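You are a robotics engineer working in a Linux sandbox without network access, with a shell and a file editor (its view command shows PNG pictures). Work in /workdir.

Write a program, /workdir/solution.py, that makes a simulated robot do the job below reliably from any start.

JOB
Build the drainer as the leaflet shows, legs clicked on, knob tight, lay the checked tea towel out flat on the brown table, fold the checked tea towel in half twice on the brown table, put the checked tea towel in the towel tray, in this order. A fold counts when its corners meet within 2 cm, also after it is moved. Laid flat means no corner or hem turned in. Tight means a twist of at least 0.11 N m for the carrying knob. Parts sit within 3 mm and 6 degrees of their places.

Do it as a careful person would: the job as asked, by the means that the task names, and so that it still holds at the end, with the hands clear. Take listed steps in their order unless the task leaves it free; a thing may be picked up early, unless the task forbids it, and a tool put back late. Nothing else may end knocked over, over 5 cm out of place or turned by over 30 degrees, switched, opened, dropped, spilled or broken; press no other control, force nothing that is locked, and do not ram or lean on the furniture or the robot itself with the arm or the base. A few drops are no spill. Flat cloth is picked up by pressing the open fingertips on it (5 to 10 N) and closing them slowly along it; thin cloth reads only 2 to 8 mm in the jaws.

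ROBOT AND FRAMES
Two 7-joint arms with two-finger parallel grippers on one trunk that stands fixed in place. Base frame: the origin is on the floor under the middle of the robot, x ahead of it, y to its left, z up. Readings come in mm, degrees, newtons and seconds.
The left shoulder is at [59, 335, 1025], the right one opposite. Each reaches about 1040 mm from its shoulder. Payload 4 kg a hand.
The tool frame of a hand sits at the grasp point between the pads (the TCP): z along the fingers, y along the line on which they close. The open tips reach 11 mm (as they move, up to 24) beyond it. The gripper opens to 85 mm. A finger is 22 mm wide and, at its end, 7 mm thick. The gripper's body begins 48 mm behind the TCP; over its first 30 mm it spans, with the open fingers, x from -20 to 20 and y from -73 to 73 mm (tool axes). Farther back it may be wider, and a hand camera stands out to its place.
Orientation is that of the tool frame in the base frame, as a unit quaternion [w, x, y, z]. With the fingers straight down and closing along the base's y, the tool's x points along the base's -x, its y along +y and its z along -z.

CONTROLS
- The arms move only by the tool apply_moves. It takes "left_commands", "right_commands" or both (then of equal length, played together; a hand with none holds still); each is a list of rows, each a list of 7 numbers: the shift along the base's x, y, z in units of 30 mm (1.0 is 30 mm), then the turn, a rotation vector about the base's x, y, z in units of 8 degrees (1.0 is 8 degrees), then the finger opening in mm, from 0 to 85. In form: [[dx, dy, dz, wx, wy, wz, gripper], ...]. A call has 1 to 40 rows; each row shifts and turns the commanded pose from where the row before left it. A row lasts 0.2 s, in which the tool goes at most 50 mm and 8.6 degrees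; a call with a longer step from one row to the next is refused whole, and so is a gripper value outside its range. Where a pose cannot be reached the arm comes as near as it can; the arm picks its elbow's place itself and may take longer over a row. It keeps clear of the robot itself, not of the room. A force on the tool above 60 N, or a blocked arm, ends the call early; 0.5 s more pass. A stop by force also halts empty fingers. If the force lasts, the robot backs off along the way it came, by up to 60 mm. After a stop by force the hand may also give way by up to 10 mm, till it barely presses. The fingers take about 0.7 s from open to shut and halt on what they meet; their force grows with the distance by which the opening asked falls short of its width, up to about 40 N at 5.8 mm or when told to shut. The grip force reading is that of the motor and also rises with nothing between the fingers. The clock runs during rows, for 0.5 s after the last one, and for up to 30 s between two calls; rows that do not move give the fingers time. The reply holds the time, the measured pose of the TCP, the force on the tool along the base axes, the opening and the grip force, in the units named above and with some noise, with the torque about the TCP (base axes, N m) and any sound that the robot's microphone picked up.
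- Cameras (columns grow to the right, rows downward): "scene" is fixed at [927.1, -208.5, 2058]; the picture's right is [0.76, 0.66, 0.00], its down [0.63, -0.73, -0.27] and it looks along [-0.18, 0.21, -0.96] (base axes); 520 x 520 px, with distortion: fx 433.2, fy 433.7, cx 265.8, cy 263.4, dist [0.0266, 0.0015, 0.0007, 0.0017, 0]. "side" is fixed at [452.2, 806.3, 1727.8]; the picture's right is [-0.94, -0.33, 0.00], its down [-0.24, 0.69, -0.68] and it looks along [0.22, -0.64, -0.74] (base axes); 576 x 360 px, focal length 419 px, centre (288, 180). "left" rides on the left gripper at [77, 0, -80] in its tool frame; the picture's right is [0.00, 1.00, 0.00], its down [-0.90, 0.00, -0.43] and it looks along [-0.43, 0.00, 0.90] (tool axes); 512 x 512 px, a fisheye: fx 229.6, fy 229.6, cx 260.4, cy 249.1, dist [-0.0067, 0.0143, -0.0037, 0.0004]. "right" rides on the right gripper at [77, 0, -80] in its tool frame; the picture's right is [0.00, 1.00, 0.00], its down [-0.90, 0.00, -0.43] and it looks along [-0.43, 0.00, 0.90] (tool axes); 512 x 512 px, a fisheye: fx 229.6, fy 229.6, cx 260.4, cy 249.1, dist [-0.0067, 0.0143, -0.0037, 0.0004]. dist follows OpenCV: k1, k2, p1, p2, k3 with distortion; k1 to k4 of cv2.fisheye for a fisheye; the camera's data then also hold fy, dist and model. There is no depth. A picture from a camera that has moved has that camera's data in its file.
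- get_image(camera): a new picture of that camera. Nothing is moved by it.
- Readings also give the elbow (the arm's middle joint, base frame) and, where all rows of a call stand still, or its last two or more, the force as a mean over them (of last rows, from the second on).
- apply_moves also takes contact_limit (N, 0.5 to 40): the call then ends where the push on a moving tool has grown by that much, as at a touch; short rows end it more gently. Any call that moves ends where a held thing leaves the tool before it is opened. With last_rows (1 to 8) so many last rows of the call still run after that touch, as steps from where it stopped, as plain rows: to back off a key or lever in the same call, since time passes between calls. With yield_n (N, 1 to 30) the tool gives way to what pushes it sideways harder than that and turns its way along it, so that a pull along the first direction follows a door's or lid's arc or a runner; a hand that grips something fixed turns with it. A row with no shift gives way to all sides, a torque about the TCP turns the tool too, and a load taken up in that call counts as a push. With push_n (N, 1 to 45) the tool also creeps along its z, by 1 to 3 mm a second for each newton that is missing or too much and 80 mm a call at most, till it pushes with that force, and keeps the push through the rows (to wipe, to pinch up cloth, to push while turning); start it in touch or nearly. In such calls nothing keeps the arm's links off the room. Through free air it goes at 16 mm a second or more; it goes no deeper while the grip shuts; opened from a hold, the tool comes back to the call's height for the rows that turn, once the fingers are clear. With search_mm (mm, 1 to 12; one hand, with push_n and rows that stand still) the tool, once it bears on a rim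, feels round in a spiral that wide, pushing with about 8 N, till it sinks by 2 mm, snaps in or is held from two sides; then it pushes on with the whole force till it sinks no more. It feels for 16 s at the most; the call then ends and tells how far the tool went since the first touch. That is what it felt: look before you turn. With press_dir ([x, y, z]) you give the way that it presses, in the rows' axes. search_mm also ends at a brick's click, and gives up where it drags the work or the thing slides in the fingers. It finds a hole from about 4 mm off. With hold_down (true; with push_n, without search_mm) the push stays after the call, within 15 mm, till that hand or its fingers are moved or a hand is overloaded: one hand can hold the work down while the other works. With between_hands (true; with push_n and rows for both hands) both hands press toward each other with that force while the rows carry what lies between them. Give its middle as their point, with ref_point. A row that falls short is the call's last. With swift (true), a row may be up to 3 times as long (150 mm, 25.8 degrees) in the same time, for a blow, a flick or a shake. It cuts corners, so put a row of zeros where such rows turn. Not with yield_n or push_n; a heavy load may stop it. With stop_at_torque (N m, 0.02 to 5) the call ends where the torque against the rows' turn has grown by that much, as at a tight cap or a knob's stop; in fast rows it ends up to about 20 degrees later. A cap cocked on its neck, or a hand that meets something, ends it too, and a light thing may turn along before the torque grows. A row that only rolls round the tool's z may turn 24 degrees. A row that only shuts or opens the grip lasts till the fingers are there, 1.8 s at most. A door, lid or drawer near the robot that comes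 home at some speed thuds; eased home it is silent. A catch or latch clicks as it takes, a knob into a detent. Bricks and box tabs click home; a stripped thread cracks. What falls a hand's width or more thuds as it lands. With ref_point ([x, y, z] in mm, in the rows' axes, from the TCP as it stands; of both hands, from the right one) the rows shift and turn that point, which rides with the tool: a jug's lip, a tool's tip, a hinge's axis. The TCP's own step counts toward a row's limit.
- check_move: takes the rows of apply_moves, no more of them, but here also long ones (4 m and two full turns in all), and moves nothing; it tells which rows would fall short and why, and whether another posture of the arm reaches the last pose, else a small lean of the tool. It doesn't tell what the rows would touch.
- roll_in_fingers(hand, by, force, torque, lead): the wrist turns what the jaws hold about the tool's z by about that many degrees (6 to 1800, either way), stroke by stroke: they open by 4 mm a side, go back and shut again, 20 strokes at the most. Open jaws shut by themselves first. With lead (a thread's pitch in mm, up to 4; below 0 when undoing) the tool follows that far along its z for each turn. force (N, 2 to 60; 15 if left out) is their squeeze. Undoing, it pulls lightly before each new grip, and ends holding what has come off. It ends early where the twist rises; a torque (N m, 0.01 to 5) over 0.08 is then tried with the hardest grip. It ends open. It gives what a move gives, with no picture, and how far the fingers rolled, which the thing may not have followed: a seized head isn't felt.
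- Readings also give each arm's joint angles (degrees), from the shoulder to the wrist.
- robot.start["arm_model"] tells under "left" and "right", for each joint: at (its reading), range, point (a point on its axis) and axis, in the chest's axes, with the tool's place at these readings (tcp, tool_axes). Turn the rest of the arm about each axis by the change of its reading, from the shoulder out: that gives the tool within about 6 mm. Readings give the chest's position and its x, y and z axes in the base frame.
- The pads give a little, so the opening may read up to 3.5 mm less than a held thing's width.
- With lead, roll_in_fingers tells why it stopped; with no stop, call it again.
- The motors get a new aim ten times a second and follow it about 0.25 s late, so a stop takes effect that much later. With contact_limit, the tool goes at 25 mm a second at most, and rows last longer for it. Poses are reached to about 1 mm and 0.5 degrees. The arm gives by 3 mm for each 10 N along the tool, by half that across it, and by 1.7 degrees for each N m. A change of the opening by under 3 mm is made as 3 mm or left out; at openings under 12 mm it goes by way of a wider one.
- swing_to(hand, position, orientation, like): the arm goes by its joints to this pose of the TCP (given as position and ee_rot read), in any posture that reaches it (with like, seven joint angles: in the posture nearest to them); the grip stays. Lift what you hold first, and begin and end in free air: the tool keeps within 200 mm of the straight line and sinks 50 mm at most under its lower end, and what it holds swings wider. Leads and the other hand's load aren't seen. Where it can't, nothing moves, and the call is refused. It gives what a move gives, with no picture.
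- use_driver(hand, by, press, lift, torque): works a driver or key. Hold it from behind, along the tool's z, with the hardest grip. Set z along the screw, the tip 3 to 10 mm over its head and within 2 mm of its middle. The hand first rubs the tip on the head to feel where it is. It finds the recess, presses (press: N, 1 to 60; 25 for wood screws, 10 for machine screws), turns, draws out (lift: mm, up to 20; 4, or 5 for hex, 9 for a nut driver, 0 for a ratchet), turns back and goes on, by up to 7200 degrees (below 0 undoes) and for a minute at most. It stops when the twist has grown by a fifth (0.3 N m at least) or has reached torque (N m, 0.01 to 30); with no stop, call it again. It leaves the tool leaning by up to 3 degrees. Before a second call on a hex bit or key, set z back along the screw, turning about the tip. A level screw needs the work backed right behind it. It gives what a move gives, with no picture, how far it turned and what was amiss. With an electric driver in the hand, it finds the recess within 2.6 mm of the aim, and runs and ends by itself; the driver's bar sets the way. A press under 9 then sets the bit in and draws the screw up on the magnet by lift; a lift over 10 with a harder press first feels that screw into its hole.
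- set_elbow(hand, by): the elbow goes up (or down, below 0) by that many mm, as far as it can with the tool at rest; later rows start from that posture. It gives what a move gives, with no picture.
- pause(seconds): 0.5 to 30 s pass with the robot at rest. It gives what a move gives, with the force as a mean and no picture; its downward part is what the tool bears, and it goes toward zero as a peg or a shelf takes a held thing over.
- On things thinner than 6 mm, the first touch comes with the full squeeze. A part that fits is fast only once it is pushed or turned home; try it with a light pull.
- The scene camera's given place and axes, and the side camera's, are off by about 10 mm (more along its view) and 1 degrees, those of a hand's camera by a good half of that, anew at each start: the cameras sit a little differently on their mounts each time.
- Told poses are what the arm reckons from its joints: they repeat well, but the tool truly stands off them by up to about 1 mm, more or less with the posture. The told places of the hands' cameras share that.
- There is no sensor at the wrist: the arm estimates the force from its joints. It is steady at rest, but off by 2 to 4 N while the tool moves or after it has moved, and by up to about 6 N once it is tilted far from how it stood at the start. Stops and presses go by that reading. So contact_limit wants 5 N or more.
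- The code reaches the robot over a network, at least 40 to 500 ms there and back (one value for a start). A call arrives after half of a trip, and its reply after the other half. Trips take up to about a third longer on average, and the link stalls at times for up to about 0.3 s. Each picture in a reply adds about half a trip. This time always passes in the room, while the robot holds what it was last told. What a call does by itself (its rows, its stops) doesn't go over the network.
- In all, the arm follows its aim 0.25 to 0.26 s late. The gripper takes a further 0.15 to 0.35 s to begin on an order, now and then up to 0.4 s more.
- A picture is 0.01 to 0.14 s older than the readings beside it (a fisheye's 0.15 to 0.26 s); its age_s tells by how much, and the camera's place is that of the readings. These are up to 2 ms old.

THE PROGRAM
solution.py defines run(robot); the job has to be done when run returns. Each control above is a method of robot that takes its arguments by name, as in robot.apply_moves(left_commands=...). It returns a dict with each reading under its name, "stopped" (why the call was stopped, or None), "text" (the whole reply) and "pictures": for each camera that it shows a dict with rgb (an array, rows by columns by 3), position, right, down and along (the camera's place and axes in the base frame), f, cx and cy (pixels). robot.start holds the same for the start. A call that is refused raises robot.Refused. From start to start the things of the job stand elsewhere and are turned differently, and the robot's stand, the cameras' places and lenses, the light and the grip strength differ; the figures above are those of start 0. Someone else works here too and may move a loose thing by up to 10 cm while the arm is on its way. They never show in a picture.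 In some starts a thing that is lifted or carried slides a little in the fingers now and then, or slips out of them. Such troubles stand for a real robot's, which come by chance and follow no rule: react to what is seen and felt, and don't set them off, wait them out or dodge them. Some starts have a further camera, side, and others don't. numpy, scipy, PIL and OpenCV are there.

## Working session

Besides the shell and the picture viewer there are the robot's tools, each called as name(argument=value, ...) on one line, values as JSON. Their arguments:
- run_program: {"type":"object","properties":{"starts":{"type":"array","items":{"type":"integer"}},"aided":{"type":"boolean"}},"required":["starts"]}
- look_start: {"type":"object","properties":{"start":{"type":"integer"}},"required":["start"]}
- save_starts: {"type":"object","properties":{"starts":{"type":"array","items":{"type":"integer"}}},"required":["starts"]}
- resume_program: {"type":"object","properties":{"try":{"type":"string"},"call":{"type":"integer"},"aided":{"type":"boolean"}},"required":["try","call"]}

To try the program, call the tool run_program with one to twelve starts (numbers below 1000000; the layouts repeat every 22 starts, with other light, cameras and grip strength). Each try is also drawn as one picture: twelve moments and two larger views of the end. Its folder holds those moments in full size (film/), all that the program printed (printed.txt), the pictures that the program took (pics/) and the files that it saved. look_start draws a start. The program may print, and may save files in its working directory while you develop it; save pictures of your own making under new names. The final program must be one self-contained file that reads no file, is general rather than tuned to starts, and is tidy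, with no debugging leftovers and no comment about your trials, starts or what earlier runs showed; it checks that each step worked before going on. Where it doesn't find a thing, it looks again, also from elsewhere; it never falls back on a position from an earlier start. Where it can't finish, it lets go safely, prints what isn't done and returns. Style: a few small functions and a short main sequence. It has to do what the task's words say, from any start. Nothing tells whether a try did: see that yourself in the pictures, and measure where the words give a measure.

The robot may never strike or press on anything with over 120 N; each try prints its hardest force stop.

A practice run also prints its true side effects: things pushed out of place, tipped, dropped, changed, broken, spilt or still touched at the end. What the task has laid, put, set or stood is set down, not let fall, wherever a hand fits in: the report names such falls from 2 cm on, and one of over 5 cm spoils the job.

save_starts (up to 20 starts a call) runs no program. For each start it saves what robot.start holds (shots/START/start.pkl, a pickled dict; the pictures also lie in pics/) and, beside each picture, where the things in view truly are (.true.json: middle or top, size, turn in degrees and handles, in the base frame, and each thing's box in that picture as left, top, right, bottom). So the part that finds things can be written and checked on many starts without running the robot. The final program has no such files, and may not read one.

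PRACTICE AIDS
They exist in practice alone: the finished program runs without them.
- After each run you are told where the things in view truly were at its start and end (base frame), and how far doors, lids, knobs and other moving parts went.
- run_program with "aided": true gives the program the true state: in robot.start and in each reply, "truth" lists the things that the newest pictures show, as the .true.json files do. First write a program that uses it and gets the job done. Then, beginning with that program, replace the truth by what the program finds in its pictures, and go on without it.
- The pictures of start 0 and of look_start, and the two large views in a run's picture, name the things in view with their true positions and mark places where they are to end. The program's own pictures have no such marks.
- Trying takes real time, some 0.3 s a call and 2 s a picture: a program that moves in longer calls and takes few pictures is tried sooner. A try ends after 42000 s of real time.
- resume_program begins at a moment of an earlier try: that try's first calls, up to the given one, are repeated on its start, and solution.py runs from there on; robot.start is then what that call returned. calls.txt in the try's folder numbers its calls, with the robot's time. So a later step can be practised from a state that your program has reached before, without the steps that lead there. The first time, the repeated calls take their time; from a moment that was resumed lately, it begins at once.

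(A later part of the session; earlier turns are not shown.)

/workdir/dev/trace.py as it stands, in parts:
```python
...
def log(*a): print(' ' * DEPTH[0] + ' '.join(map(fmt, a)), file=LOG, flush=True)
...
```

run_program(starts=[132,133,134,135,136,137,138,145,146,147,148,151], aided=true)

```text
start 132: the program ran to its end; ended at 129 s after 57 calls; force stops 0; side effects: cd leg on the floor; cd cup on the floor; cd leg on the floor; cd cup on the floor; cd leg on the floor; cd cup on the floor; picture: runs/021_start132/film.png
truly, at the start (base frame, mm): drainer base middle [610.0, 358.0, 754.0], turned -99.0 degrees; hole plate middle [809.0, 374.0, 755.0], turned -88.0 degrees; cutlery cup middle [725.0, 188.0, 789.0], turned -90.0 degrees; cutlery cup middle [617.0, 175.0, 789.0], turned -103.0 degrees; cutlery cup middle [708.0, 84.0, 789.0], turned -92.0 degrees; cutlery cup middle [652.0, -84.0, 789.0], turned -70.0 degrees; marker ring middle [548.0, -72.0, 744.0], turned -97.0 degrees; drainer leg middle [673.0, 219.0, 773.0], turned -83.0 degrees; drainer leg middle [605.0, 56.0, 773.0], turned -85.0 degrees; drainer leg middle [572.0, 240.0, 773.0], turned -87.0 degrees; drainer leg middle [644.0, 44.0, 773.0], turned -126.0 degrees; carrying knob middle [608.0, -14.0, 773.0], turned -75.0 degrees; checked tea towel middle [820.0, -42.0, 759.0], its own corners [[788.0, -34.0, 741.0], [814.0, -189.0, 741.0], [760.0, 1.0, 767.0], [782.0, 147.0, 746.0]], 17% lying open; brown table top [810.0, -10.0, 740.0], turned -90.0 degrees; towel tray top [695.0, -420.0, 744.0], turned -90.0 degrees
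truly, at the end (base frame, mm): 
UNFINISHED the tray is not to be found
t 128.2

start 133: the program ran to its end; ended at 397 s after 203 calls; force stops 0; side effects: cd leg on the floor; cd cup on the floor; cd leg on the floor; cd cup on the floor; cd leg on the floor; cd cup on the floor; picture: runs/021_start133/film.png
truly, at the start (base frame, mm): drainer base middle [622.0, 393.0, 754.0], turned -91.0 degrees; hole plate middle [807.0, 372.0, 755.0], turned -90.0 degrees; cutlery cup middle [752.0, 180.0, 789.0], turned -85.0 degrees; cutlery cup middle [640.0, 173.0, 789.0], turned -123.0 degrees; cutlery cup middle [665.0, 57.0, 789.0], turned -62.0 degrees; cutlery cup middle [656.0, -100.0, 789.0], turned -93.0 degrees; marker ring middle [584.0, -109.0, 744.0], turned -90.0 degrees; drainer leg middle [557.0, 236.0, 773.0], turned -95.0 degrees; drainer leg middle [523.0, 221.0, 773.0], turned -88.0 degrees; drainer leg middle [634.0, 268.0, 773.0], turned -105.0 degrees; drainer leg middle [660.0, -17.0, 773.0], turned -55.0 degrees; carrying knob middle [597.0, 55.0, 773.0], turned -92.0 degrees; checked tea towel middle [820.0, -42.0, 759.0], its own corners [[788.0, -34.0, 741.0], [814.0, -189.0, 741.0], [760.0, 1.0, 767.0], [782.0, 147.0, 746.0]], 17% lying open; brown table top [810.0, -10.0, 740.0], turned -90.0 degrees; towel tray top [695.0, -420.0, 744.0], turned -90.0 degrees; towel tray middle [695.0, -420.0, 755.0], turned -90.0 degrees
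truly, at the end (base frame, mm): drainer base middle [622.0, 393.0, 754.0], turned -91.0 degrees; hole plate middle [807.0, 372.0, 755.0], turned -90.0 degrees; cutlery cup middle [357.0, 397.0, 26.0], turned -5.0 degrees; cutlery cup middle [260.0, 187.0, 26.0], turned -84.0 degrees; cutlery cup middle [590.0, 619.0, 26.0], turned 90.0 degrees; cutlery cup middle [317.0, 298.0, 49.0], turned 125.0 degrees; marker ring middle [1183.0, 129.0, 16.0], turned -174.0 degrees; drainer leg middle [348.0, 332.0, 8.0], turned 68.0 degrees; drainer leg middle [478.0, 386.0, 8.0], turned 161.0 degrees; drainer leg middle [547.0, 227.0, 8.0], turned -174.0 degrees; carrying knob middle [392.0, -86.0, 13.0], turned -107.0 degrees; checked tea towel middle [706.0, -420.0, 750.0], its own corners [[562.0, -479.0, 747.0], [565.0, -467.0, 747.0], [575.0, -470.0, 745.0], [581.0, -495.0, 745.0]], 22% lying open; brown table top [810.0, -10.0, 740.0], turned -90.0 degrees; towel tray top [695.0, -420.0, 744.0], turned -90.0 degrees; towel tray middle [695.0, -420.0, 755.0], turned -90.0 degrees; long divider middle [695.0, -706.0, 756.0], turned 0.0 degrees
done
t 396.4

start 134: the program ran to its end; ended at 80 s after 42 calls; force stops 0; side effects: cd leg on the floor; cd cup on the floor; cd leg on the floor; cd cup on the floor; cd leg on the floor; cd cup on the floor; picture: runs/021_start134/film.png
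truly, at the start (base frame, mm): drainer base middle [617.0, 394.0, 754.0], turned -93.0 degrees; hole plate middle [809.0, 345.0, 755.0], turned -97.0 degrees; cutlery cup middle [647.0, 204.0, 789.0], turned -64.0 degrees; cutlery cup middle [723.0, 116.0, 789.0], turned -85.0 degrees; cutlery cup middle [641.0, 85.0, 789.0], turned -87.0 degrees; cutlery cup middle [682.0, -132.0, 789.0], turned -86.0 degrees; marker ring middle [535.0, 45.0, 744.0], turned -74.0 degrees; drainer leg middle [534.0, 238.0, 773.0], turned -78.0 degrees; drainer leg middle [579.0, 164.0, 773.0], turned -55.0 degrees; drainer leg middle [536.0, 123.0, 773.0], turned -66.0 degrees; drainer leg middle [609.0, -37.0, 773.0], turned -59.0 degrees; carrying knob middle [651.0, 14.0, 773.0], turned -84.0 degrees; checked tea towel middle [820.0, -42.0, 759.0], its own corners [[788.0, -34.0, 741.0], [814.0, -189.0, 741.0], [760.0, 1.0, 767.0], [782.0, 147.0, 746.0]], 17% lying open; brown table top [810.0, -10.0, 740.0], turned -90.0 degrees; towel tray top [695.0, -420.0, 744.0], turned -90.0 degrees; towel tray middle [695.0, -420.0, 755.0], turned -90.0 degrees
truly, at the end (base frame, mm): drainer base middle [617.0, 394.0, 754.0], turned -93.0 degrees; hole plate middle [809.0, 345.0, 755.0], turned -97.0 degrees; cutlery cup middle [657.0, 431.0, 26.0], turned 52.0 degrees; cutlery cup middle [692.0, 505.0, 26.0], turned -43.0 degrees; cutlery cup middle [331.0, -436.0, 26.0], turned -10.0 degrees; cutlery cup middle [363.0, 91.0, 26.0], turned -163.0 degrees; marker ring middle [417.0, -167.0, 4.0], turned 179.0 degrees; drainer leg middle [430.0, 241.0, 33.0], turned -80.0 degrees; drainer leg middle [458.0, 133.0, 8.0], turned -137.0 degrees; drainer leg middle [461.0, 98.0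, 8.0], turned 66.0 degrees; drainer leg middle [438.0, -67.0, 8.0], turned -20.0 degrees; carrying knob middle [225.0, -137.0, 13.0], turned -54.0 degrees; checked tea towel middle [820.0, -42.0, 759.0], its own corners [[788.0, -34.0, 741.0], [814.0, -189.0, 741.0], [760.0, 1.0, 767.0], [782.0, 147.0, 746.0]], 17% lying open; brown table top [810.0, -10.0, 740.0], turned -90.0 degrees; towel tray top [695.0, -420.0, 744.0], turned -90.0 degrees; towel tray middle [695.0, -420.0, 755.0], turned -90.0 degrees
UNFINISHED the base is not to be found
t 80.0

start 135: the program ran to its end; ended at 456 s after 238 calls; force stops 0; side effects: cd leg on the floor; cd cup on the floor; cd leg on the floor; cd cup on the floor; cd leg on the floor; cd cup on the floor; picture: runs/021_start135/film.png
truly, at the start (base frame, mm): drainer base middle [618.0, 369.0, 754.0], turned -92.0 degrees; hole plate middle [809.0, 372.0, 755.0], turned -88.0 degrees; cutlery cup middle [679.0, 214.0, 789.0], turned -74.0 degrees; cutlery cup middle [707.0, 41.0, 789.0], turned -75.0 degrees; cutlery cup middle [699.0, -43.0, 789.0], turned -92.0 degrees; cutlery cup middle [705.0, -135.0, 789.0], turned -71.0 degrees; marker ring middle [557.0, -126.0, 744.0], turned -111.0 degrees; drainer leg middle [543.0, 226.0, 773.0], turned -117.0 degrees; drainer leg middle [592.0, 142.0, 773.0], turned -73.0 degrees; drainer leg middle [561.0, 179.0, 773.0], turned -89.0 degrees; drainer leg middle [678.0, 121.0, 773.0], turned -54.0 degrees; carrying knob middle [559.0, 5.0, 773.0], turned -57.0 degrees; checked tea towel middle [820.0, -42.0, 759.0], its own corners [[788.0, -34.0, 741.0], [814.0, -189.0, 741.0], [760.0, 1.0, 767.0], [782.0, 147.0, 746.0]], 17% lying open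; brown table top [810.0, -10.0, 740.0], turned -90.0 degrees; towel tray top [695.0, -420.0, 744.0], turned -90.0 degrees; towel tray middle [695.0, -420.0, 755.0], turned -90.0 degrees
truly, at the end (base frame, mm): drainer base middle [618.0, 369.0, 754.0], turned -92.0 degrees; hole plate middle [809.0, 372.0, 755.0], turned -88.0 degrees; cutlery cup middle [227.0, 170.0, 26.0], turned 9.0 degrees; cutlery cup middle [-51.0, -666.0, 26.0], turned -135.0 degrees; cutlery cup middle [579.0, -296.0, 26.0], turned 139.0 degrees; cutlery cup middle [135.0, -1632.0, 26.0], turned -95.0 degrees; marker ring middle [293.0, -471.0, 17.0], turned -53.0 degrees; drainer leg middle [273.0, 99.0, 8.0], turned -45.0 degrees; drainer leg middle [362.0, 52.0, 8.0], turned 176.0 degrees; drainer leg middle [401.0, 591.0, 8.0], turned -178.0 degrees; drainer leg middle [449.0, 152.0, 8.0], turned -31.0 degrees; carrying knob middle [429.0, -108.0, 33.0], turned -51.0 degrees; checked tea towel middle [702.0, -419.0, 750.0], its own corners [[565.0, -490.0, 748.0], [569.0, -487.0, 747.0], [570.0, -495.0, 745.0], [581.0, -497.0, 750.0]], 22% lying open; brown table top [810.0, -10.0, 740.0], turned -90.0 degrees; towel tray top [695.0, -420.0, 744.0], turned -90.0 degrees; towel tray middle [695.0, -420.0, 755.0], turned -90.0 degrees
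done
t 455.0

start 136: the program ran to its end; ended at 561 s after 279 calls; force stops 0; side effects: cd leg on the floor; cd cup on the floor; cd leg on the floor; cd cup on the floor; cd leg on the floor; cd cup on the floor; picture: runs/021_start136/film.png
truly, at the start (base frame, mm): drainer base middle [598.0, 336.0, 754.0], turned -90.0 degrees; hole plate middle [797.0, 402.0, 755.0], turned -88.0 degrees; cutlery cup middle [763.0, 250.0, 789.0], turned -99.0 degrees; cutlery cup middle [677.0, 112.0, 789.0], turned -67.0 degrees; cutlery cup middle [673.0, 24.0, 789.0], turned -90.0 degrees; cutlery cup middle [709.0, -93.0, 789.0], turned -66.0 degrees; marker ring middle [581.0, -117.0, 744.0], turned -93.0 degrees; drainer leg middle [555.0, 217.0, 773.0], turned -117.0 degrees; drainer leg middle [653.0, 184.0, 773.0], turned -104.0 degrees; drainer leg middle [583.0, 142.0, 773.0], turned -100.0 degrees; drainer leg middle [571.0, -7.0, 773.0], turned -70.0 degrees; carrying knob middle [596.0, 56.0, 773.0], turned -94.0 degrees; checked tea towel middle [820.0, -42.0, 759.0], its own corners [[788.0, -34.0, 741.0], [814.0, -189.0, 741.0], [760.0, 1.0, 767.0], [782.0, 147.0, 746.0]], 17% lying open; brown table top [810.0, -10.0, 740.0], turned -90.0 degrees; towel tray top [695.0, -420.0, 744.0], turned -90.0 degrees
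truly, at the end (base frame, mm): drainer base middle [598.0, 336.0, 754.0], turned -90.0 degrees; hole plate middle [797.0, 402.0, 755.0], turned -88.0 degrees; cutlery cup middle [412.0, 262.0, 49.0], turned -108.0 degrees; cutlery cup middle [350.0, 248.0, 49.0], turned 153.0 degrees; cutlery cup middle [333.0, -41.0, 26.0], turned -123.0 degrees; cutlery cup middle [300.0, 219.0, 26.0], turned 35.0 degrees; drainer leg middle [541.0, 238.0, 8.0], turned -54.0 degrees; drainer leg middle [462.0, 206.0, 8.0], turned -35.0 degrees; drainer leg middle [321.0, 97.0, 8.0], turned -131.0 degrees; drainer leg middle [526.0, -36.0, 8.0], turned -52.0 degrees; carrying knob middle [424.0, 176.0, 13.0], turned 34.0 degrees; checked tea towel middle [697.0, -60.0, 742.0], its own corners [[890.0, 172.0, 741.0], [787.0, -258.0, 760.0], [503.0, -226.0, 740.0], [519.0, 166.0, 741.0]], 82% lying open; brown table top [810.0, -10.0, 740.0], turned -90.0 degrees; towel tray top [695.0, -420.0, 744.0], turned -90.0 degrees; towel tray middle [695.0, -420.0, 755.0], turned -90.0 degrees
ERROR TimeoutError('cap')
t 561.2

start 137: the program ran to its end; ended at 560 s after 288 calls; force stops 0; side effects: cd leg on the floor; cd cup on the floor; cd leg on the floor; cd cup on the floor; cd leg on the floor; cd cup on the floor; picture: runs/021_start137/film.png
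truly, at the start (base frame, mm): drainer base middle [610.0, 387.0, 754.0], turned -101.0 degrees; hole plate middle [807.0, 385.0, 755.0], turned -93.0 degrees; cutlery cup middle [712.0, 79.0, 789.0], turned -99.0 degrees; cutlery cup middle [621.0, 170.0, 789.0], turned -109.0 degrees; cutlery cup middle [616.0, 25.0, 789.0], turned -99.0 degrees; cutlery cup middle [714.0, -106.0, 789.0], turned -122.0 degrees; marker ring middle [601.0, -87.0, 744.0], turned -73.0 degrees; drainer leg middle [677.0, 246.0, 773.0], turned -55.0 degrees; drainer leg middle [545.0, 202.0, 773.0], turned -123.0 degrees; drainer leg middle [544.0, 149.0, 773.0], turned -107.0 degrees; drainer leg middle [524.0, 70.0, 773.0], turned -101.0 degrees; carrying knob middle [541.0, 10.0, 773.0], turned -81.0 degrees; checked tea towel middle [820.0, -42.0, 759.0], its own corners [[788.0, -34.0, 741.0], [814.0, -189.0, 741.0], [760.0, 1.0, 767.0], [782.0, 147.0, 746.0]], 17% lying open; brown table top [810.0, -10.0, 740.0], turned -90.0 degrees; towel tray top [695.0, -420.0, 744.0], turned -90.0 degrees; towel tray middle [695.0, -420.0, 755.0], turned -90.0 degrees
truly, at the end (base frame, mm): drainer base middle [610.0, 387.0, 754.0], turned -101.0 degrees; hole plate middle [807.0, 385.0, 755.0], turned -93.0 degrees; cutlery cup middle [609.0, -343.0, 26.0], turned -163.0 degrees; cutlery cup middle [215.0, 512.0, 26.0], turned -148.0 degrees; cutlery cup middle [464.0, 2.0, 26.0], turned -165.0 degrees; cutlery cup middle [198.0, -225.0, 26.0], turned -63.0 degrees; marker ring middle [280.0, 136.0, 17.0], turned -35.0 degrees; drainer leg middle [285.0, 213.0, 8.0], turned -57.0 degrees; drainer leg middle [350.0, -62.0, 8.0], turned -15.0 degrees; drainer leg middle [357.0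, -17.0, 8.0], turned -93.0 degrees; drainer leg middle [534.0, -139.0, 8.0], turned -127.0 degrees; carrying knob middle [446.0, -140.0, 13.0], turned -122.0 degrees; checked tea towel middle [597.0, -23.0, 743.0], its own corners [[471.0, -110.0, 751.0], [472.0, -109.0, 749.0], [473.0, -110.0, 741.0], [483.0, -117.0, 750.0]], 26% lying open; brown table top [810.0, -10.0, 740.0], turned -90.0 degrees; towel tray top [695.0, -420.0, 744.0], turned -90.0 degrees; towel tray middle [695.0, -420.0, 755.0], turned -90.0 degrees
ERROR TimeoutError('cap')
t 560.2

start 138: the program ran to its end; ended at 392 s after 204 calls; force stops 1, the hardest at 60 N; side effects: cd leg on the floor; cd cup on the floor; cd cup on the floor; cd leg on the floor; cd cup on the floor; cd leg on the floor; picture: runs/021_start138/film.png
truly, at the start (base frame, mm): drainer base middle [621.0, 420.0, 754.0], turned -91.0 degrees; hole plate middle [811.0, 383.0, 755.0], turned -96.0 degrees; cutlery cup middle [623.0, 234.0, 789.0], turned -100.0 degrees; cutlery cup middle [720.0, 96.0, 789.0], turned -86.0 degrees; cutlery cup middle [659.0, 21.0, 789.0], turned -87.0 degrees; cutlery cup middle [656.0, -65.0, 789.0], turned -70.0 degrees; marker ring middle [648.0, -171.0, 744.0], turned -124.0 degrees; drainer leg middle [552.0, 275.0, 773.0], turned -107.0 degrees; drainer leg middle [624.0, 291.0, 773.0], turned -117.0 degrees; drainer leg middle [557.0, 232.0, 773.0], turned -80.0 degrees; drainer leg middle [616.0, 141.0, 773.0], turned -104.0 degrees; carrying knob middle [623.0, 81.0, 773.0], turned -96.0 degrees; checked tea towel middle [820.0, -42.0, 759.0], its own corners [[788.0, -34.0, 741.0], [814.0, -189.0, 741.0], [760.0, 1.0, 767.0], [782.0,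 147.0, 746.0]], 17% lying open; brown table top [810.0, -10.0, 740.0], turned -90.0 degrees; towel tray top [695.0, -420.0, 744.0], turned -90.0 degrees; towel tray middle [695.0, -420.0, 755.0], turned -90.0 degrees
truly, at the end (base frame, mm): drainer base middle [621.0, 420.0, 754.0], turned -90.0 degrees; hole plate middle [811.0, 383.0, 755.0], turned -96.0 degrees; cutlery cup middle [571.0, 316.0, 26.0], turned -93.0 degrees; cutlery cup middle [1153.0, 32.0, 26.0], turned 161.0 degrees; cutlery cup middle [-111.0, -3928.0, 26.0], turned 82.0 degrees; cutlery cup middle [242.0, 623.0, 25.0], turned 90.0 degrees; drainer leg middle [413.0, 181.0, 8.0], turned -12.0 degrees; drainer leg middle [682.0, 309.0, 748.0], turned -54.0 degrees; drainer leg middle [569.0, 221.0, 8.0], turned 153.0 degrees; drainer leg middle [406.0, -90.0, 8.0], turned 1.0 degrees; carrying knob middle [782.0, -83.0, 753.0], turned -110.0 degrees; checked tea towel middle [642.0, -56.0, 750.0], its own corners [[534.0, -13.0, 742.0], [446.0, -64.0, 720.0], [485.0, -108.0, 696.0], [744.0, -86.0, 774.0]], 25% lying open; brown table top [810.0, -10.0, 740.0], turned -90.0 degrees; towel tray top [695.0, -420.0, 744.0], turned -90.0 degrees; towel tray middle [695.0, -420.0, 755.0], turned -90.0 degrees
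ERROR Refused('row 1 steps farther than a row can; nothing moved')
t 391.7

start 145: the program ran to its end; ended at 514 s after 228 calls; force stops 0; side effects: cd leg on the floor; cd cup on the floor; cd leg on the floor; cd cup on the floor; cd leg on the floor; cd cup on the floor; picture: runs/021_start145/film.png
truly, at the start (base frame, mm): drainer base middle [627.0, 373.0, 754.0], turned -88.0 degrees; hole plate middle [812.0, 411.0, 755.0], turned -88.0 degrees; cutlery cup middle [665.0, 212.0, 789.0], turned -103.0 degrees; cutlery cup middle [706.0, 61.0, 789.0], turned -90.0 degrees; cutlery cup middle [641.0, 129.0, 789.0], turned -89.0 degrees; cutlery cup middle [641.0, -75.0, 789.0], turned -112.0 degrees; marker ring middle [627.0, -177.0, 744.0], turned -88.0 degrees; drainer leg middle [589.0, 203.0, 773.0], turned -67.0 degrees; drainer leg middle [535.0, 244.0, 773.0], turned -79.0 degrees; drainer leg middle [602.0, 256.0, 773.0], turned -75.0 degrees; drainer leg middle [681.0, -2.0, 773.0], turned -75.0 degrees; carrying knob middle [561.0, 27.0, 773.0], turned -101.0 degrees; checked tea towel middle [820.0, -42.0, 759.0], its own corners [[788.0, -34.0, 741.0], [814.0, -189.0, 741.0], [760.0, 1.0, 767.0], [782.0, 147.0, 746.0]], 17% lying open; brown table top [810.0, -10.0, 740.0], turned -90.0 degrees; towel tray top [695.0, -420.0, 744.0], turned -90.0 degrees; towel tray middle [695.0, -420.0, 755.0], turned -90.0 degrees
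truly, at the end (base frame, mm): drainer base middle [627.0, 373.0, 754.0], turned -88.0 degrees; hole plate middle [812.0, 411.0, 755.0], turned -88.0 degrees; cutlery cup middle [397.0, 362.0, 26.0], turned 40.0 degrees; cutlery cup middle [299.0, 33.0, 26.0], turned -62.0 degrees; cutlery cup middle [-64.0, 427.0, 26.0], turned -119.0 degrees; cutlery cup middle [189.0, -4.0, 95.0], turned -36.0 degrees; drainer leg middle [599.0, 510.0, 8.0], turned -161.0 degrees; drainer leg middle [435.0, 257.0, 8.0], turned -173.0 degrees; drainer leg middle [416.0, 37.0, 8.0], turned -1.0 degrees; drainer leg middle [510.0, -345.0, 8.0], turned 19.0 degrees; carrying knob middle [590.0, 47.0, 13.0], turned -10.0 degrees; checked tea towel middle [727.0, -47.0, 753.0], its own corners [[607.0, -75.0, 741.0], [589.0, -60.0, 741.0], [648.0, -142.0, 741.0], [603.0, -96.0, 741.0]], 19% lying open; brown table top [810.0, -10.0, 740.0], turned -90.0 degrees; towel tray top [695.0, -420.0, 744.0], turned -90.0 degrees; towel tray middle [695.0, -420.0, 755.0], turned -90.0 degrees; leaflet middle [1025.0, 374.0, 873.0], turned -91.0 degrees
ERROR Refused('row 1 steps farther than a row can; nothing moved')
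t 513.2

start 146: the program ran to its end; ended at 344 s after 183 calls; force stops 0; side effects: cd leg on the floor; cd cup on the floor; cd leg on the floor; cd cup on the floor; cd leg on the floor; cd cup on the floor; picture: runs/021_start146/film.png
truly, at the start (base frame, mm): drainer base middle [608.0, 363.0, 754.0], turned -80.0 degrees; hole plate middle [816.0, 372.0, 755.0], turned -90.0 degrees; cutlery cup middle [722.0, 223.0, 789.0], turned -89.0 degrees; cutlery cup middle [707.0, 136.0, 789.0], turned -73.0 degrees; cutlery cup middle [687.0, 25.0, 789.0], turned -70.0 degrees; cutlery cup middle [683.0, -106.0, 789.0], turned -94.0 degrees; marker ring middle [617.0, -59.0, 744.0], turned -113.0 degrees; drainer leg middle [594.0, 210.0, 773.0], turned -68.0 degrees; drainer leg middle [540.0, 233.0, 773.0], turned -60.0 degrees; drainer leg middle [655.0, 239.0, 773.0], turned -88.0 degrees; drainer leg middle [579.0, 43.0, 773.0], turned -126.0 degrees; carrying knob middle [612.0, 95.0, 773.0], turned -74.0 degrees; checked tea towel middle [820.0, -42.0, 759.0], its own corners [[788.0, -34.0, 741.0], [814.0, -189.0, 741.0], [760.0, 1.0, 767.0], [782.0, 147.0, 746.0]], 17% lying open; brown table top [810.0, -10.0, 740.0], turned -90.0 degrees; towel tray top [695.0, -420.0, 744.0], turned -90.0 degrees; towel tray middle [695.0, -420.0, 755.0], turned -90.0 degrees
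truly, at the end (base frame, mm): drainer base middle [608.0, 363.0, 754.0], turned -80.0 degrees; hole plate middle [816.0, 372.0, 755.0], turned -90.0 degrees; cutlery cup middle [263.0, -90.0, 26.0], turned -28.0 degrees; cutlery cup middle [373.0, 581.0, 26.0], turned 117.0 degrees; cutlery cup middle [569.0, 436.0, 26.0], turned -14.0 degrees; cutlery cup middle [42.0, 601.0, 25.0], turned 120.0 degrees; marker ring middle [535.0, -24.0, 4.0], turned -166.0 degrees; drainer leg middle [967.0, 487.0, 8.0], turned -160.0 degrees; drainer leg middle [445.0, 180.0, 8.0], turned 104.0 degrees; drainer leg middle [274.0, 284.0, 8.0], turned -22.0 degrees; drainer leg middle [527.0, -116.0, 8.0], turned -166.0 degrees; carrying knob middle [405.0, 168.0, 13.0], turned -2.0 degrees; checked tea towel middle [702.0, -422.0, 750.0], its own corners [[570.0, -492.0, 749.0], [572.0, -494.0, 746.0], [574.0, -497.0, 745.0], [571.0, -496.0, 750.0]], 22% lying open; brown table top [810.0, -10.0, 740.0], turned -90.0 degrees; towel tray top [695.0, -420.0, 744.0], turned -90.0 degrees; towel tray middle [695.0, -420.0, 755.0], turned -90.0 degrees
done
t 343.7

start 147: the program ran to its end; ended at 385 s after 195 calls; force stops 0; side effects: cd leg on the floor; cd cup on the floor; cd leg on the floor; cd cup on the floor; cd leg on the floor; cd cup on the floor; picture: runs/021_start147/film.png
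truly, at the start (base frame, mm): drainer base middle [622.0, 400.0, 754.0], turned -83.0 degrees; hole plate middle [812.0, 355.0, 755.0], turned -89.0 degrees; cutlery cup middle [753.0, 220.0, 789.0], turned -86.0 degrees; cutlery cup middle [673.0, 115.0, 789.0], turned -123.0 degrees; cutlery cup middle [675.0, 31.0, 789.0], turned -109.0 degrees; cutlery cup middle [716.0, -141.0, 789.0], turned -71.0 degrees; marker ring middle [565.0, -116.0, 744.0], turned -69.0 degrees; drainer leg middle [662.0, 246.0, 773.0], turned -60.0 degrees; drainer leg middle [607.0, 260.0, 773.0], turned -106.0 degrees; drainer leg middle [605.0, 80.0, 773.0], turned -72.0 degrees; drainer leg middle [615.0, -20.0, 773.0], turned -66.0 degrees; carrying knob middle [634.0, -72.0, 773.0], turned -110.0 degrees; checked tea towel middle [820.0, -42.0, 759.0], its own corners [[788.0, -34.0, 741.0], [814.0, -189.0, 741.0], [760.0, 1.0, 767.0], [782.0, 147.0, 746.0]], 17% lying open; brown table top [810.0, -10.0, 740.0], turned -90.0 degrees; towel tray top [695.0, -420.0, 744.0], turned -90.0 degrees; towel tray middle [695.0, -420.0, 755.0], turned -90.0 degrees
truly, at the end (base frame, mm): drainer base middle [622.0, 400.0, 754.0], turned -83.0 degrees; hole plate middle [812.0, 355.0, 755.0], turned -89.0 degrees; cutlery cup middle [250.0, -383.0, 26.0], turned -17.0 degrees; cutlery cup middle [206.0, 449.0, 26.0], turned -84.0 degrees; cutlery cup middle [394.0, -649.0, 49.0], turned 71.0 degrees; cutlery cup middle [745.0, -56.0, 26.0], turned 133.0 degrees; marker ring middle [438.0, -625.0, 4.0], turned -29.0 degrees; drainer leg middle [428.0, 151.0, 8.0], turned -6.0 degrees; drainer leg middle [1055.0, 127.0, 8.0], turned -177.0 degrees; drainer leg middle [301.0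, 54.0, 8.0], turned -19.0 degrees; drainer leg middle [441.0, -70.0, 8.0], turned -13.0 degrees; carrying knob middle [260.0, -205.0, 13.0], turned -124.0 degrees; checked tea towel middle [697.0, -418.0, 751.0], its own corners [[564.0, -486.0, 750.0], [570.0, -501.0, 747.0], [572.0, -501.0, 745.0], [567.0, -490.0, 756.0]], 23% lying open; brown table top [810.0, -10.0, 740.0], turned -90.0 degrees; towel tray top [695.0, -420.0, 744.0], turned -90.0 degrees; towel tray middle [695.0, -420.0, 755.0], turned -90.0 degrees
done
t 384.3

start 148: the program ran to its end; ended at 405 s after 214 calls; force stops 0; side effects: cd leg on the floor; cd cup on the floor; cd leg on the floor; cd cup on the floor; cd leg on the floor; cd cup on the floor; picture: runs/021_start148/film.png
truly, at the start (base frame, mm): drainer base middle [618.0, 418.0, 754.0], turned -100.0 degrees; hole plate middle [812.0, 379.0, 755.0], turned -93.0 degrees; cutlery cup middle [708.0, 165.0, 789.0], turned -66.0 degrees; cutlery cup middle [624.0, 180.0, 789.0], turned -95.0 degrees; cutlery cup middle [624.0, 37.0, 789.0], turned -106.0 degrees; cutlery cup middle [652.0, -111.0, 789.0], turned -68.0 degrees; marker ring middle [553.0, -57.0, 744.0], turned -89.0 degrees; drainer leg middle [594.0, 123.0, 773.0], turned -83.0 degrees; drainer leg middle [590.0, 245.0, 773.0], turned -76.0 degrees; drainer leg middle [523.0, 144.0, 773.0], turned -80.0 degrees; drainer leg middle [532.0, 74.0, 773.0], turned -98.0 degrees; carrying knob middle [558.0, 16.0, 773.0], turned -76.0 degrees; checked tea towel middle [820.0, -42.0, 759.0], its own corners [[788.0, -34.0, 741.0], [814.0, -189.0, 741.0], [760.0, 1.0, 767.0], [782.0, 147.0, 746.0]], 17% lying open; brown table top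 [810.0, -10.0, 740.0], turned -90.0 degrees; towel tray top [695.0, -420.0, 744.0], turned -90.0 degrees
truly, at the end (base frame, mm): drainer base middle [618.0, 418.0, 754.0], turned -100.0 degrees; hole plate middle [812.0, 379.0, 755.0], turned -93.0 degrees; cutlery cup middle [172.0, -536.0, 26.0], turned -20.0 degrees; cutlery cup middle [91.0, -379.0, 26.0], turned 154.0 degrees; cutlery cup middle [470.0, 582.0, 26.0], turned -5.0 degrees; cutlery cup middle [-45.0, -827.0, 26.0], turned -33.0 degrees; marker ring middle [513.0, -274.0, 4.0], turned -110.0 degrees; drainer leg middle [676.0, 215.0, 8.0], turned -24.0 degrees; drainer leg middle [404.0, 269.0, 8.0], turned -155.0 degrees; drainer leg middle [480.0, 318.0, 8.0], turned 174.0 degrees; drainer leg middle [404.0, 315.0, 8.0], turned 28.0 degrees; carrying knob middle [430.0, -108.0, 33.0], turned -103.0 degrees; checked tea towel middle [652.0, -31.0, 745.0], its own corners [[512.0, -86.0, 742.0], [513.0, -86.0, 741.0], [530.0, -99.0, 741.0], [513.0, -82.0, 748.0]], 24% lying open; brown table top [810.0, -10.0, 740.0], turned -90.0 degrees; towel tray top [695.0, -420.0, 744.0], turned -90.0 degrees; towel tray middle [695.0, -420.0, 755.0], turned -90.0 degrees
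ERROR Refused('row 1 steps farther than a row can; nothing moved')
t 404.6

start 151: the program ran to its end; ended at 562 s after 277 calls; force stops 0; side effects: cd leg on the floor; cd cup on the floor; cd leg on the floor; cd cup on the floor; cd leg on the floor; cd cup on the floor; picture: runs/021_start151/film.png
truly, at the start (base frame, mm): drainer base middle [614.0, 406.0, 754.0], turned -84.0 degrees; hole plate middle [817.0, 376.0, 755.0], turned -84.0 degrees; cutlery cup middle [711.0, 206.0, 789.0], turned -69.0 degrees; cutlery cup middle [636.0, 123.0, 789.0], turned -75.0 degrees; cutlery cup middle [713.0, 98.0, 789.0], turned -90.0 degrees; cutlery cup middle [653.0, -121.0, 789.0], turned -111.0 degrees; marker ring middle [596.0, -49.0, 744.0], turned -72.0 degrees; drainer leg middle [593.0, 234.0, 773.0], turned -121.0 degrees; drainer leg middle [530.0, 199.0, 773.0], turned -105.0 degrees; drainer leg middle [565.0, 168.0, 773.0], turned -104.0 degrees; drainer leg middle [681.0, -3.0, 773.0], turned -67.0 degrees; carrying knob middle [599.0, 10.0, 773.0], turned -84.0 degrees; checked tea towel middle [820.0, -42.0, 759.0], its own corners [[788.0, -34.0, 741.0], [814.0, -189.0, 741.0], [760.0, 1.0, 767.0], [782.0, 147.0, 746.0]], 17% lying open; brown table top [810.0, -10.0, 740.0], turned -90.0 degrees; towel tray top [695.0, -420.0, 744.0], turned -90.0 degrees; towel tray middle [695.0, -420.0, 755.0], turned -90.0 degrees
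truly, at the end (base frame, mm): drainer base middle [614.0, 406.0, 754.0], turned -84.0 degrees; hole plate middle [817.0, 376.0, 755.0], turned -84.0 degrees; cutlery cup middle [614.0, 93.0, 26.0], turned 153.0 degrees; cutlery cup middle [319.0, 252.0, 26.0], turned -160.0 degrees; cutlery cup middle [262.0, 50.0, 26.0], turned 15.0 degrees; cutlery cup middle [-130.0, -419.0, 26.0], turned -62.0 degrees; marker ring middle [467.0, -189.0, 17.0], turned -68.0 degrees; drainer leg middle [39.0, 625.0, 8.0], turned -75.0 degrees; drainer leg middle [338.0, 286.0, 8.0], turned -160.0 degrees; drainer leg middle [431.0, 170.0, 33.0], turned -64.0 degrees; drainer leg middle [261.0, -81.0, 8.0], turned -19.0 degrees; carrying knob middle [458.0, -78.0, 13.0], turned -36.0 degrees; checked tea towel middle [703.0, -24.0, 743.0], its own corners [[889.0, 199.0, 741.0], [905.0, -249.0, 741.0], [543.0, -252.0, 741.0], [520.0, 216.0, 741.0]], 87% lying open; brown table top [810.0, -10.0, 740.0], turned -90.0 degrees; towel tray top [695.0, -420.0, 744.0], turned -90.0 degrees; towel tray middle [695.0, -420.0, 755.0], turned -90.0 degrees
ERROR TimeoutError('cap')
t 561.5
```

```bash
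cd /workdir && cat > cl.sh <<'E'
# cl.sh RUN START : compact cloth log
grep -E "SURVEY|TRUE (survey|hang)|> (take_|string_|fold_|smooth|put_in|grip_|lift_strip)|= (stretch|lies)|FORCED|UNFIN|Error|reach|push_n:(8|12)|force on the tool was|the held" /workdir/runs/$1_start$2/log.txt | sed -E "s/^ +//; s/\(\(/(/; s/ <198000>//; s/,74[0-3]\)/)/g; s/ pic [0-9]+//; s/F \[.*\{push_n:([0-9]+).*/f\1/; s/\.[0-9]([],])/\1/g; s/(head -?[0-9]+)\.[0-9]+ \(.*\)\) sides/\1/; s/ ymax.*//; s/TRUE survey/   T/" | cut -c1-${3:-150}
E
for s in 133 135; do echo "=== $s"; sh cl.sh 021 $s; done
```

```text
=== 133
SURVEY 1 head -6 (270,110,282,86) area 0.173 blunt 0.35
   T (788,-34),(814,-189),(760,1,767),(782,147,746)) top 797 open 0.17 gaps (157,51,199,181,337,149)
= lies_flat False
> take_heap   
#59 123s l [787,100,767] w 4.8/5 f8
#65 136s r [777,-23,770] w 1.7/37 f8
= stretch 400.87
SURVEY 2 head -0 (506,315,444,318) area 0.842 blunt 0.34
   T (799,277),(807,-237),(494,-212),(477,233,750)) top 768 open 0.85 gaps (514,576,313,325,574,445)
= lies_flat False
> take_corners   1 
#87 177s l [783,244,767] w 5.2/8 f8
#87 177s r [790,-198,767] w 2.3/37 f8
#91 182s l [722,210,969] w 0.0/30 F [-1,-0,1]  stopped in row 6 (left hand): the held thing left the tool; the commanded pose is now the measured one 
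#91 182s r [726,-185,968] w 2.3/37 F [-2,0,0]  stopped in row 6 (left hand): the held thing left the tool; the commanded pose is now the measured one 
> string_out   
SURVEY 3 head 1 (411,364,421,42) area 0.462 blunt 0.42
   T (903,207),(739,-199),(776,-67),(531,205,744)) top 816 open 0.47 gaps (437,302,137,372,454,366)
= lies_flat False
> take_corners   1 
#105 211s l [878,176,768] w 2.1/37 f8
#105 211s r [741,-160,767] w 2.3/37 f8
= stretch 405.34
SURVEY 4 head 1 (500,368,510,354) area 0.995 blunt 0.29
   T (887,245),(880,-260,752),(528,-274,748),(514,239)) top 756 open 0.99 gaps (505,631,352,373,618,513)
= lies_flat True
> fold_lengthwise   
#129 259s l [700,226,765] w 4.0/4 f8
#129 259s r [708,-250,766] w 3.6/6 f8
> string_out   
SURVEY 5 head -0 (504,184,502,182) area 0.508 blunt 0.38
   T (534,252),(528,-259),(545,-269,749),(527,246)) top 754 open 0.51 gaps (511,521,21,9,505,515)
= lies_folded True
> fold_across   
> lift_strip   
#145 294s r [687,-2,766] w 4.0/37 f12
#152 311s r [617,-3,766] w 6.3/5 f12
SURVEY 6 head 5 (324,168,348,266) area 0.353 blunt 0.36
   T (539,164),(537,-163),(548,-163,751),(532,153)) top 890 open 0.31 gaps (327,327,14,13,316,316)
TRUE hang (426,-104,787),(444,-86,788),(462,-80,799),(430,-124,814)) top 1054 open 0.06 gaps (25,44,21,33,48,56)
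SURVEY 7 head -90 (250,186,256,166) area 0.261 blunt 0.37
   T (526,-127),(529,-115),(543,-116),(544,-140)) top 771 open 0.27 gaps (12,20,14,22,29,24)
= lies_folded True
> put_in_tray   
SURVEY 8 head -90 (264,174,256,166) area 0.261 blunt 0.39
   T (526,-127),(529,-115),(543,-116),(544,-140)) top 771 open 0.27 gaps (12,20,14,22,29,24)
SURVEY 9 head -90 (262,178,256,164) area 0.260 blunt 0.37
   T (468,-111),(472,-99),(485,-100),(486,-124)) top 766 open 0.26 gaps (12,20,13,22,28,24)
> grip_overhang   -80.00 
TRUE hang (840,-516,1112),(837,-504,1105),(846,-506,1094),(851,-529,1099)) top 1112 open 0.09 gaps (14,21,14,21,29,24)
SURVEY 10 head -90 (259,184,241,96) area 0.208 blunt 0.40
   T (560,-513,748),(561,-501,747),(572,-503,745),(579,-528,745)) top 775 open 0.22 gaps (12,15,11,24,32,25)
#199 393s r [697,-421,814] w 85.3/0 F [-1,0,-0]  stopped in row 3 (right hand): the held thing left the tool; the commanded pose is now the measured o
SURVEY 11 head -90 (261,182,253,76) area 0.207 blunt 0.44
   T (562,-479,747),(565,-467,747),(575,-470,745),(581,-495,745)) top 771 open 0.22 gaps (12,15,10,24,32,25)
=== 135
SURVEY 1 head -7 (275,113,286,87) area 0.181 blunt 0.37
   T (788,-34),(814,-189),(760,1,767),(782,147,746)) top 797 open 0.17 gaps (157,51,199,181,337,149)
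= lies_flat False
> take_heap   
#57 120s l [791,103,768] w 5.4/5 f8
#63 138s r [780,-25,771] w 7.5/9 f8
= stretch 418.97
SURVEY 2 head 1 (510,330,484,324) area 0.885 blunt 0.32
   T (813,256),(813,-257),(485,-242,694),(492,241,745)) top 761 open 0.88 gaps (513,598,331,321,592,485)
= lies_flat False
> take_corners   1 
#85 184s l [798,218,767] w 7.1/6 f8
#85 184s r [801,-221,767] w 6.5/5 f8
#93 198s l [795,214,766] w 2.4/36 f8
#93 198s r [796,-214,766] w 2.4/37 f8
= stretch 421.11
SURVEY 3 head 0 (516,366,514,364) area 1.023 blunt 0.33
   T (889,248),(889,-266),(519,-266,748),(516,247)) top 748 open 0.99 gaps (514,633,370,373,634,513)
= lies_flat True
> fold_lengthwise   
#117 240s l [705,232,765] w 2.4/37 f8
#117 240s r [704,-254,765] w 2.4/37 f8
> string_out   
SURVEY 4 head -0 (512,186,514,184) area 0.512 blunt 0.30
   T (533,253),(532,-263),(528,-263,749),(528,251)) top 753 open 0.51 gaps (516,516,8,5,514,514)
= lies_folded True
> fold_across   
> lift_strip   
#133 273s r [688,-7,765] w 7.1/11 f12
#140 286s r [617,-6,765] w 3.7/35 f12
SURVEY 5 head -10 (374,184,329,287) area 0.380 blunt 0.35
   T (549,145),(543,-154),(540,-155,749),(544,143)) top 892 open 0.29 gaps (299,300,8,5,297,298)
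FORCED UNDO
> smooth_strip   
#154 309s l [614,227,817] w 70.0/0 F [-0,0,-1]  stopped in row 3 (left hand): the held thing left the tool; the commanded pose is now the measured one
#154 309s r [615,-242,821] w 69.7/0 F [0,-0,0]  stopped in row 3 (left hand): the held thing left the tool; the commanded pose is now the measured one
SURVEY 6 head -1 (518,184,504,184) area 0.506 blunt 0.30
   T (548,240),(538,-265),(534,-268,749),(543,237)) top 750 open 0.51 gaps (505,508,9,5,502,505)
> lift_strip   
#164 332s r [706,-18,766] w 8.2/5 f12
#171 347s r [636,-17,766] w 3.7/36 f12
SURVEY 7 head 0 (342,180,311,275) area 0.354 blunt 0.36
   T (558,149),(547,-181),(543,-181,751),(552,135)) top 885 open 0.33 gaps (330,330,10,15,316,316)
TRUE hang (426,-87,785),(443,-99,789),(446,-100,791),(430,-87,799)) top 1054 open 0.06 gaps (21,24,3,14,20,22)
SURVEY 8 head 88 (254,182,256,184) area 0.254 blunt 0.32
   T (521,-135,744),(528,-130),(528,-137),(535,-139,746)) top 760 open 0.26 gaps (8,7,7,14,11,8)
= lies_folded True
> put_in_tray   
SURVEY 9 head 88 (254,182,258,184) area 0.255 blunt 0.32
   T (521,-135,744),(528,-130),(528,-137),(535,-139,746)) top 760 open 0.26 gaps (8,7,7,14,11,8)
SURVEY 10 head -90 (238,188,256,192) area 0.250 blunt 0.31
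   T (470,-112,738),(477,-106,739),(479,-114,733),(484,-115,745)) top 759 open 0.26 gaps (9,10,10,15,12,13)
SURVEY 11 head -89 (238,182,254,190) area 0.247 blunt 0.31
   T (468,-110,736),(475,-105,737),(477,-112,732),(481,-113,744)) top 759 open 0.25 gaps (8,10,8,15,12,12)
SURVEY 12 head -90 (236,186,252,190) area 0.245 blunt 0.32
   T (466,-108,734),(473,-103,735),(475,-110,730),(478,-112)) top 759 open 0.25 gaps (8,10,8,15,13,13)
> grip_overhang   -90.00 
TRUE hang (832,-502,1112),(836,-497,1107),(836,-504,1105),(842,-506,1103)) top 1112 open 0.08 gaps (8,8,7,14,11,6)
SURVEY 13 head 81 (243,113,256,183) area 0.216 blunt 0.35
   T (554,-492,748),(559,-489,746),(559,-497,745),(570,-499,750)) top 774 open 0.22 gaps (6,7,8,17,15,12)
#234 451s r [697,-418,807] w 85.3/0 F [-1,0,-0]  stopped in row 3 (right hand): the held thing left the tool; the commanded pose is now the measured o
SURVEY 14 head -90 (250,184,246,110) area 0.216 blunt 0.36
   T (565,-490,748),(569,-487,747),(570,-495,745),(581,-497,750)) top 771 open 0.22 gaps (5,7,8,17,15,12)
```

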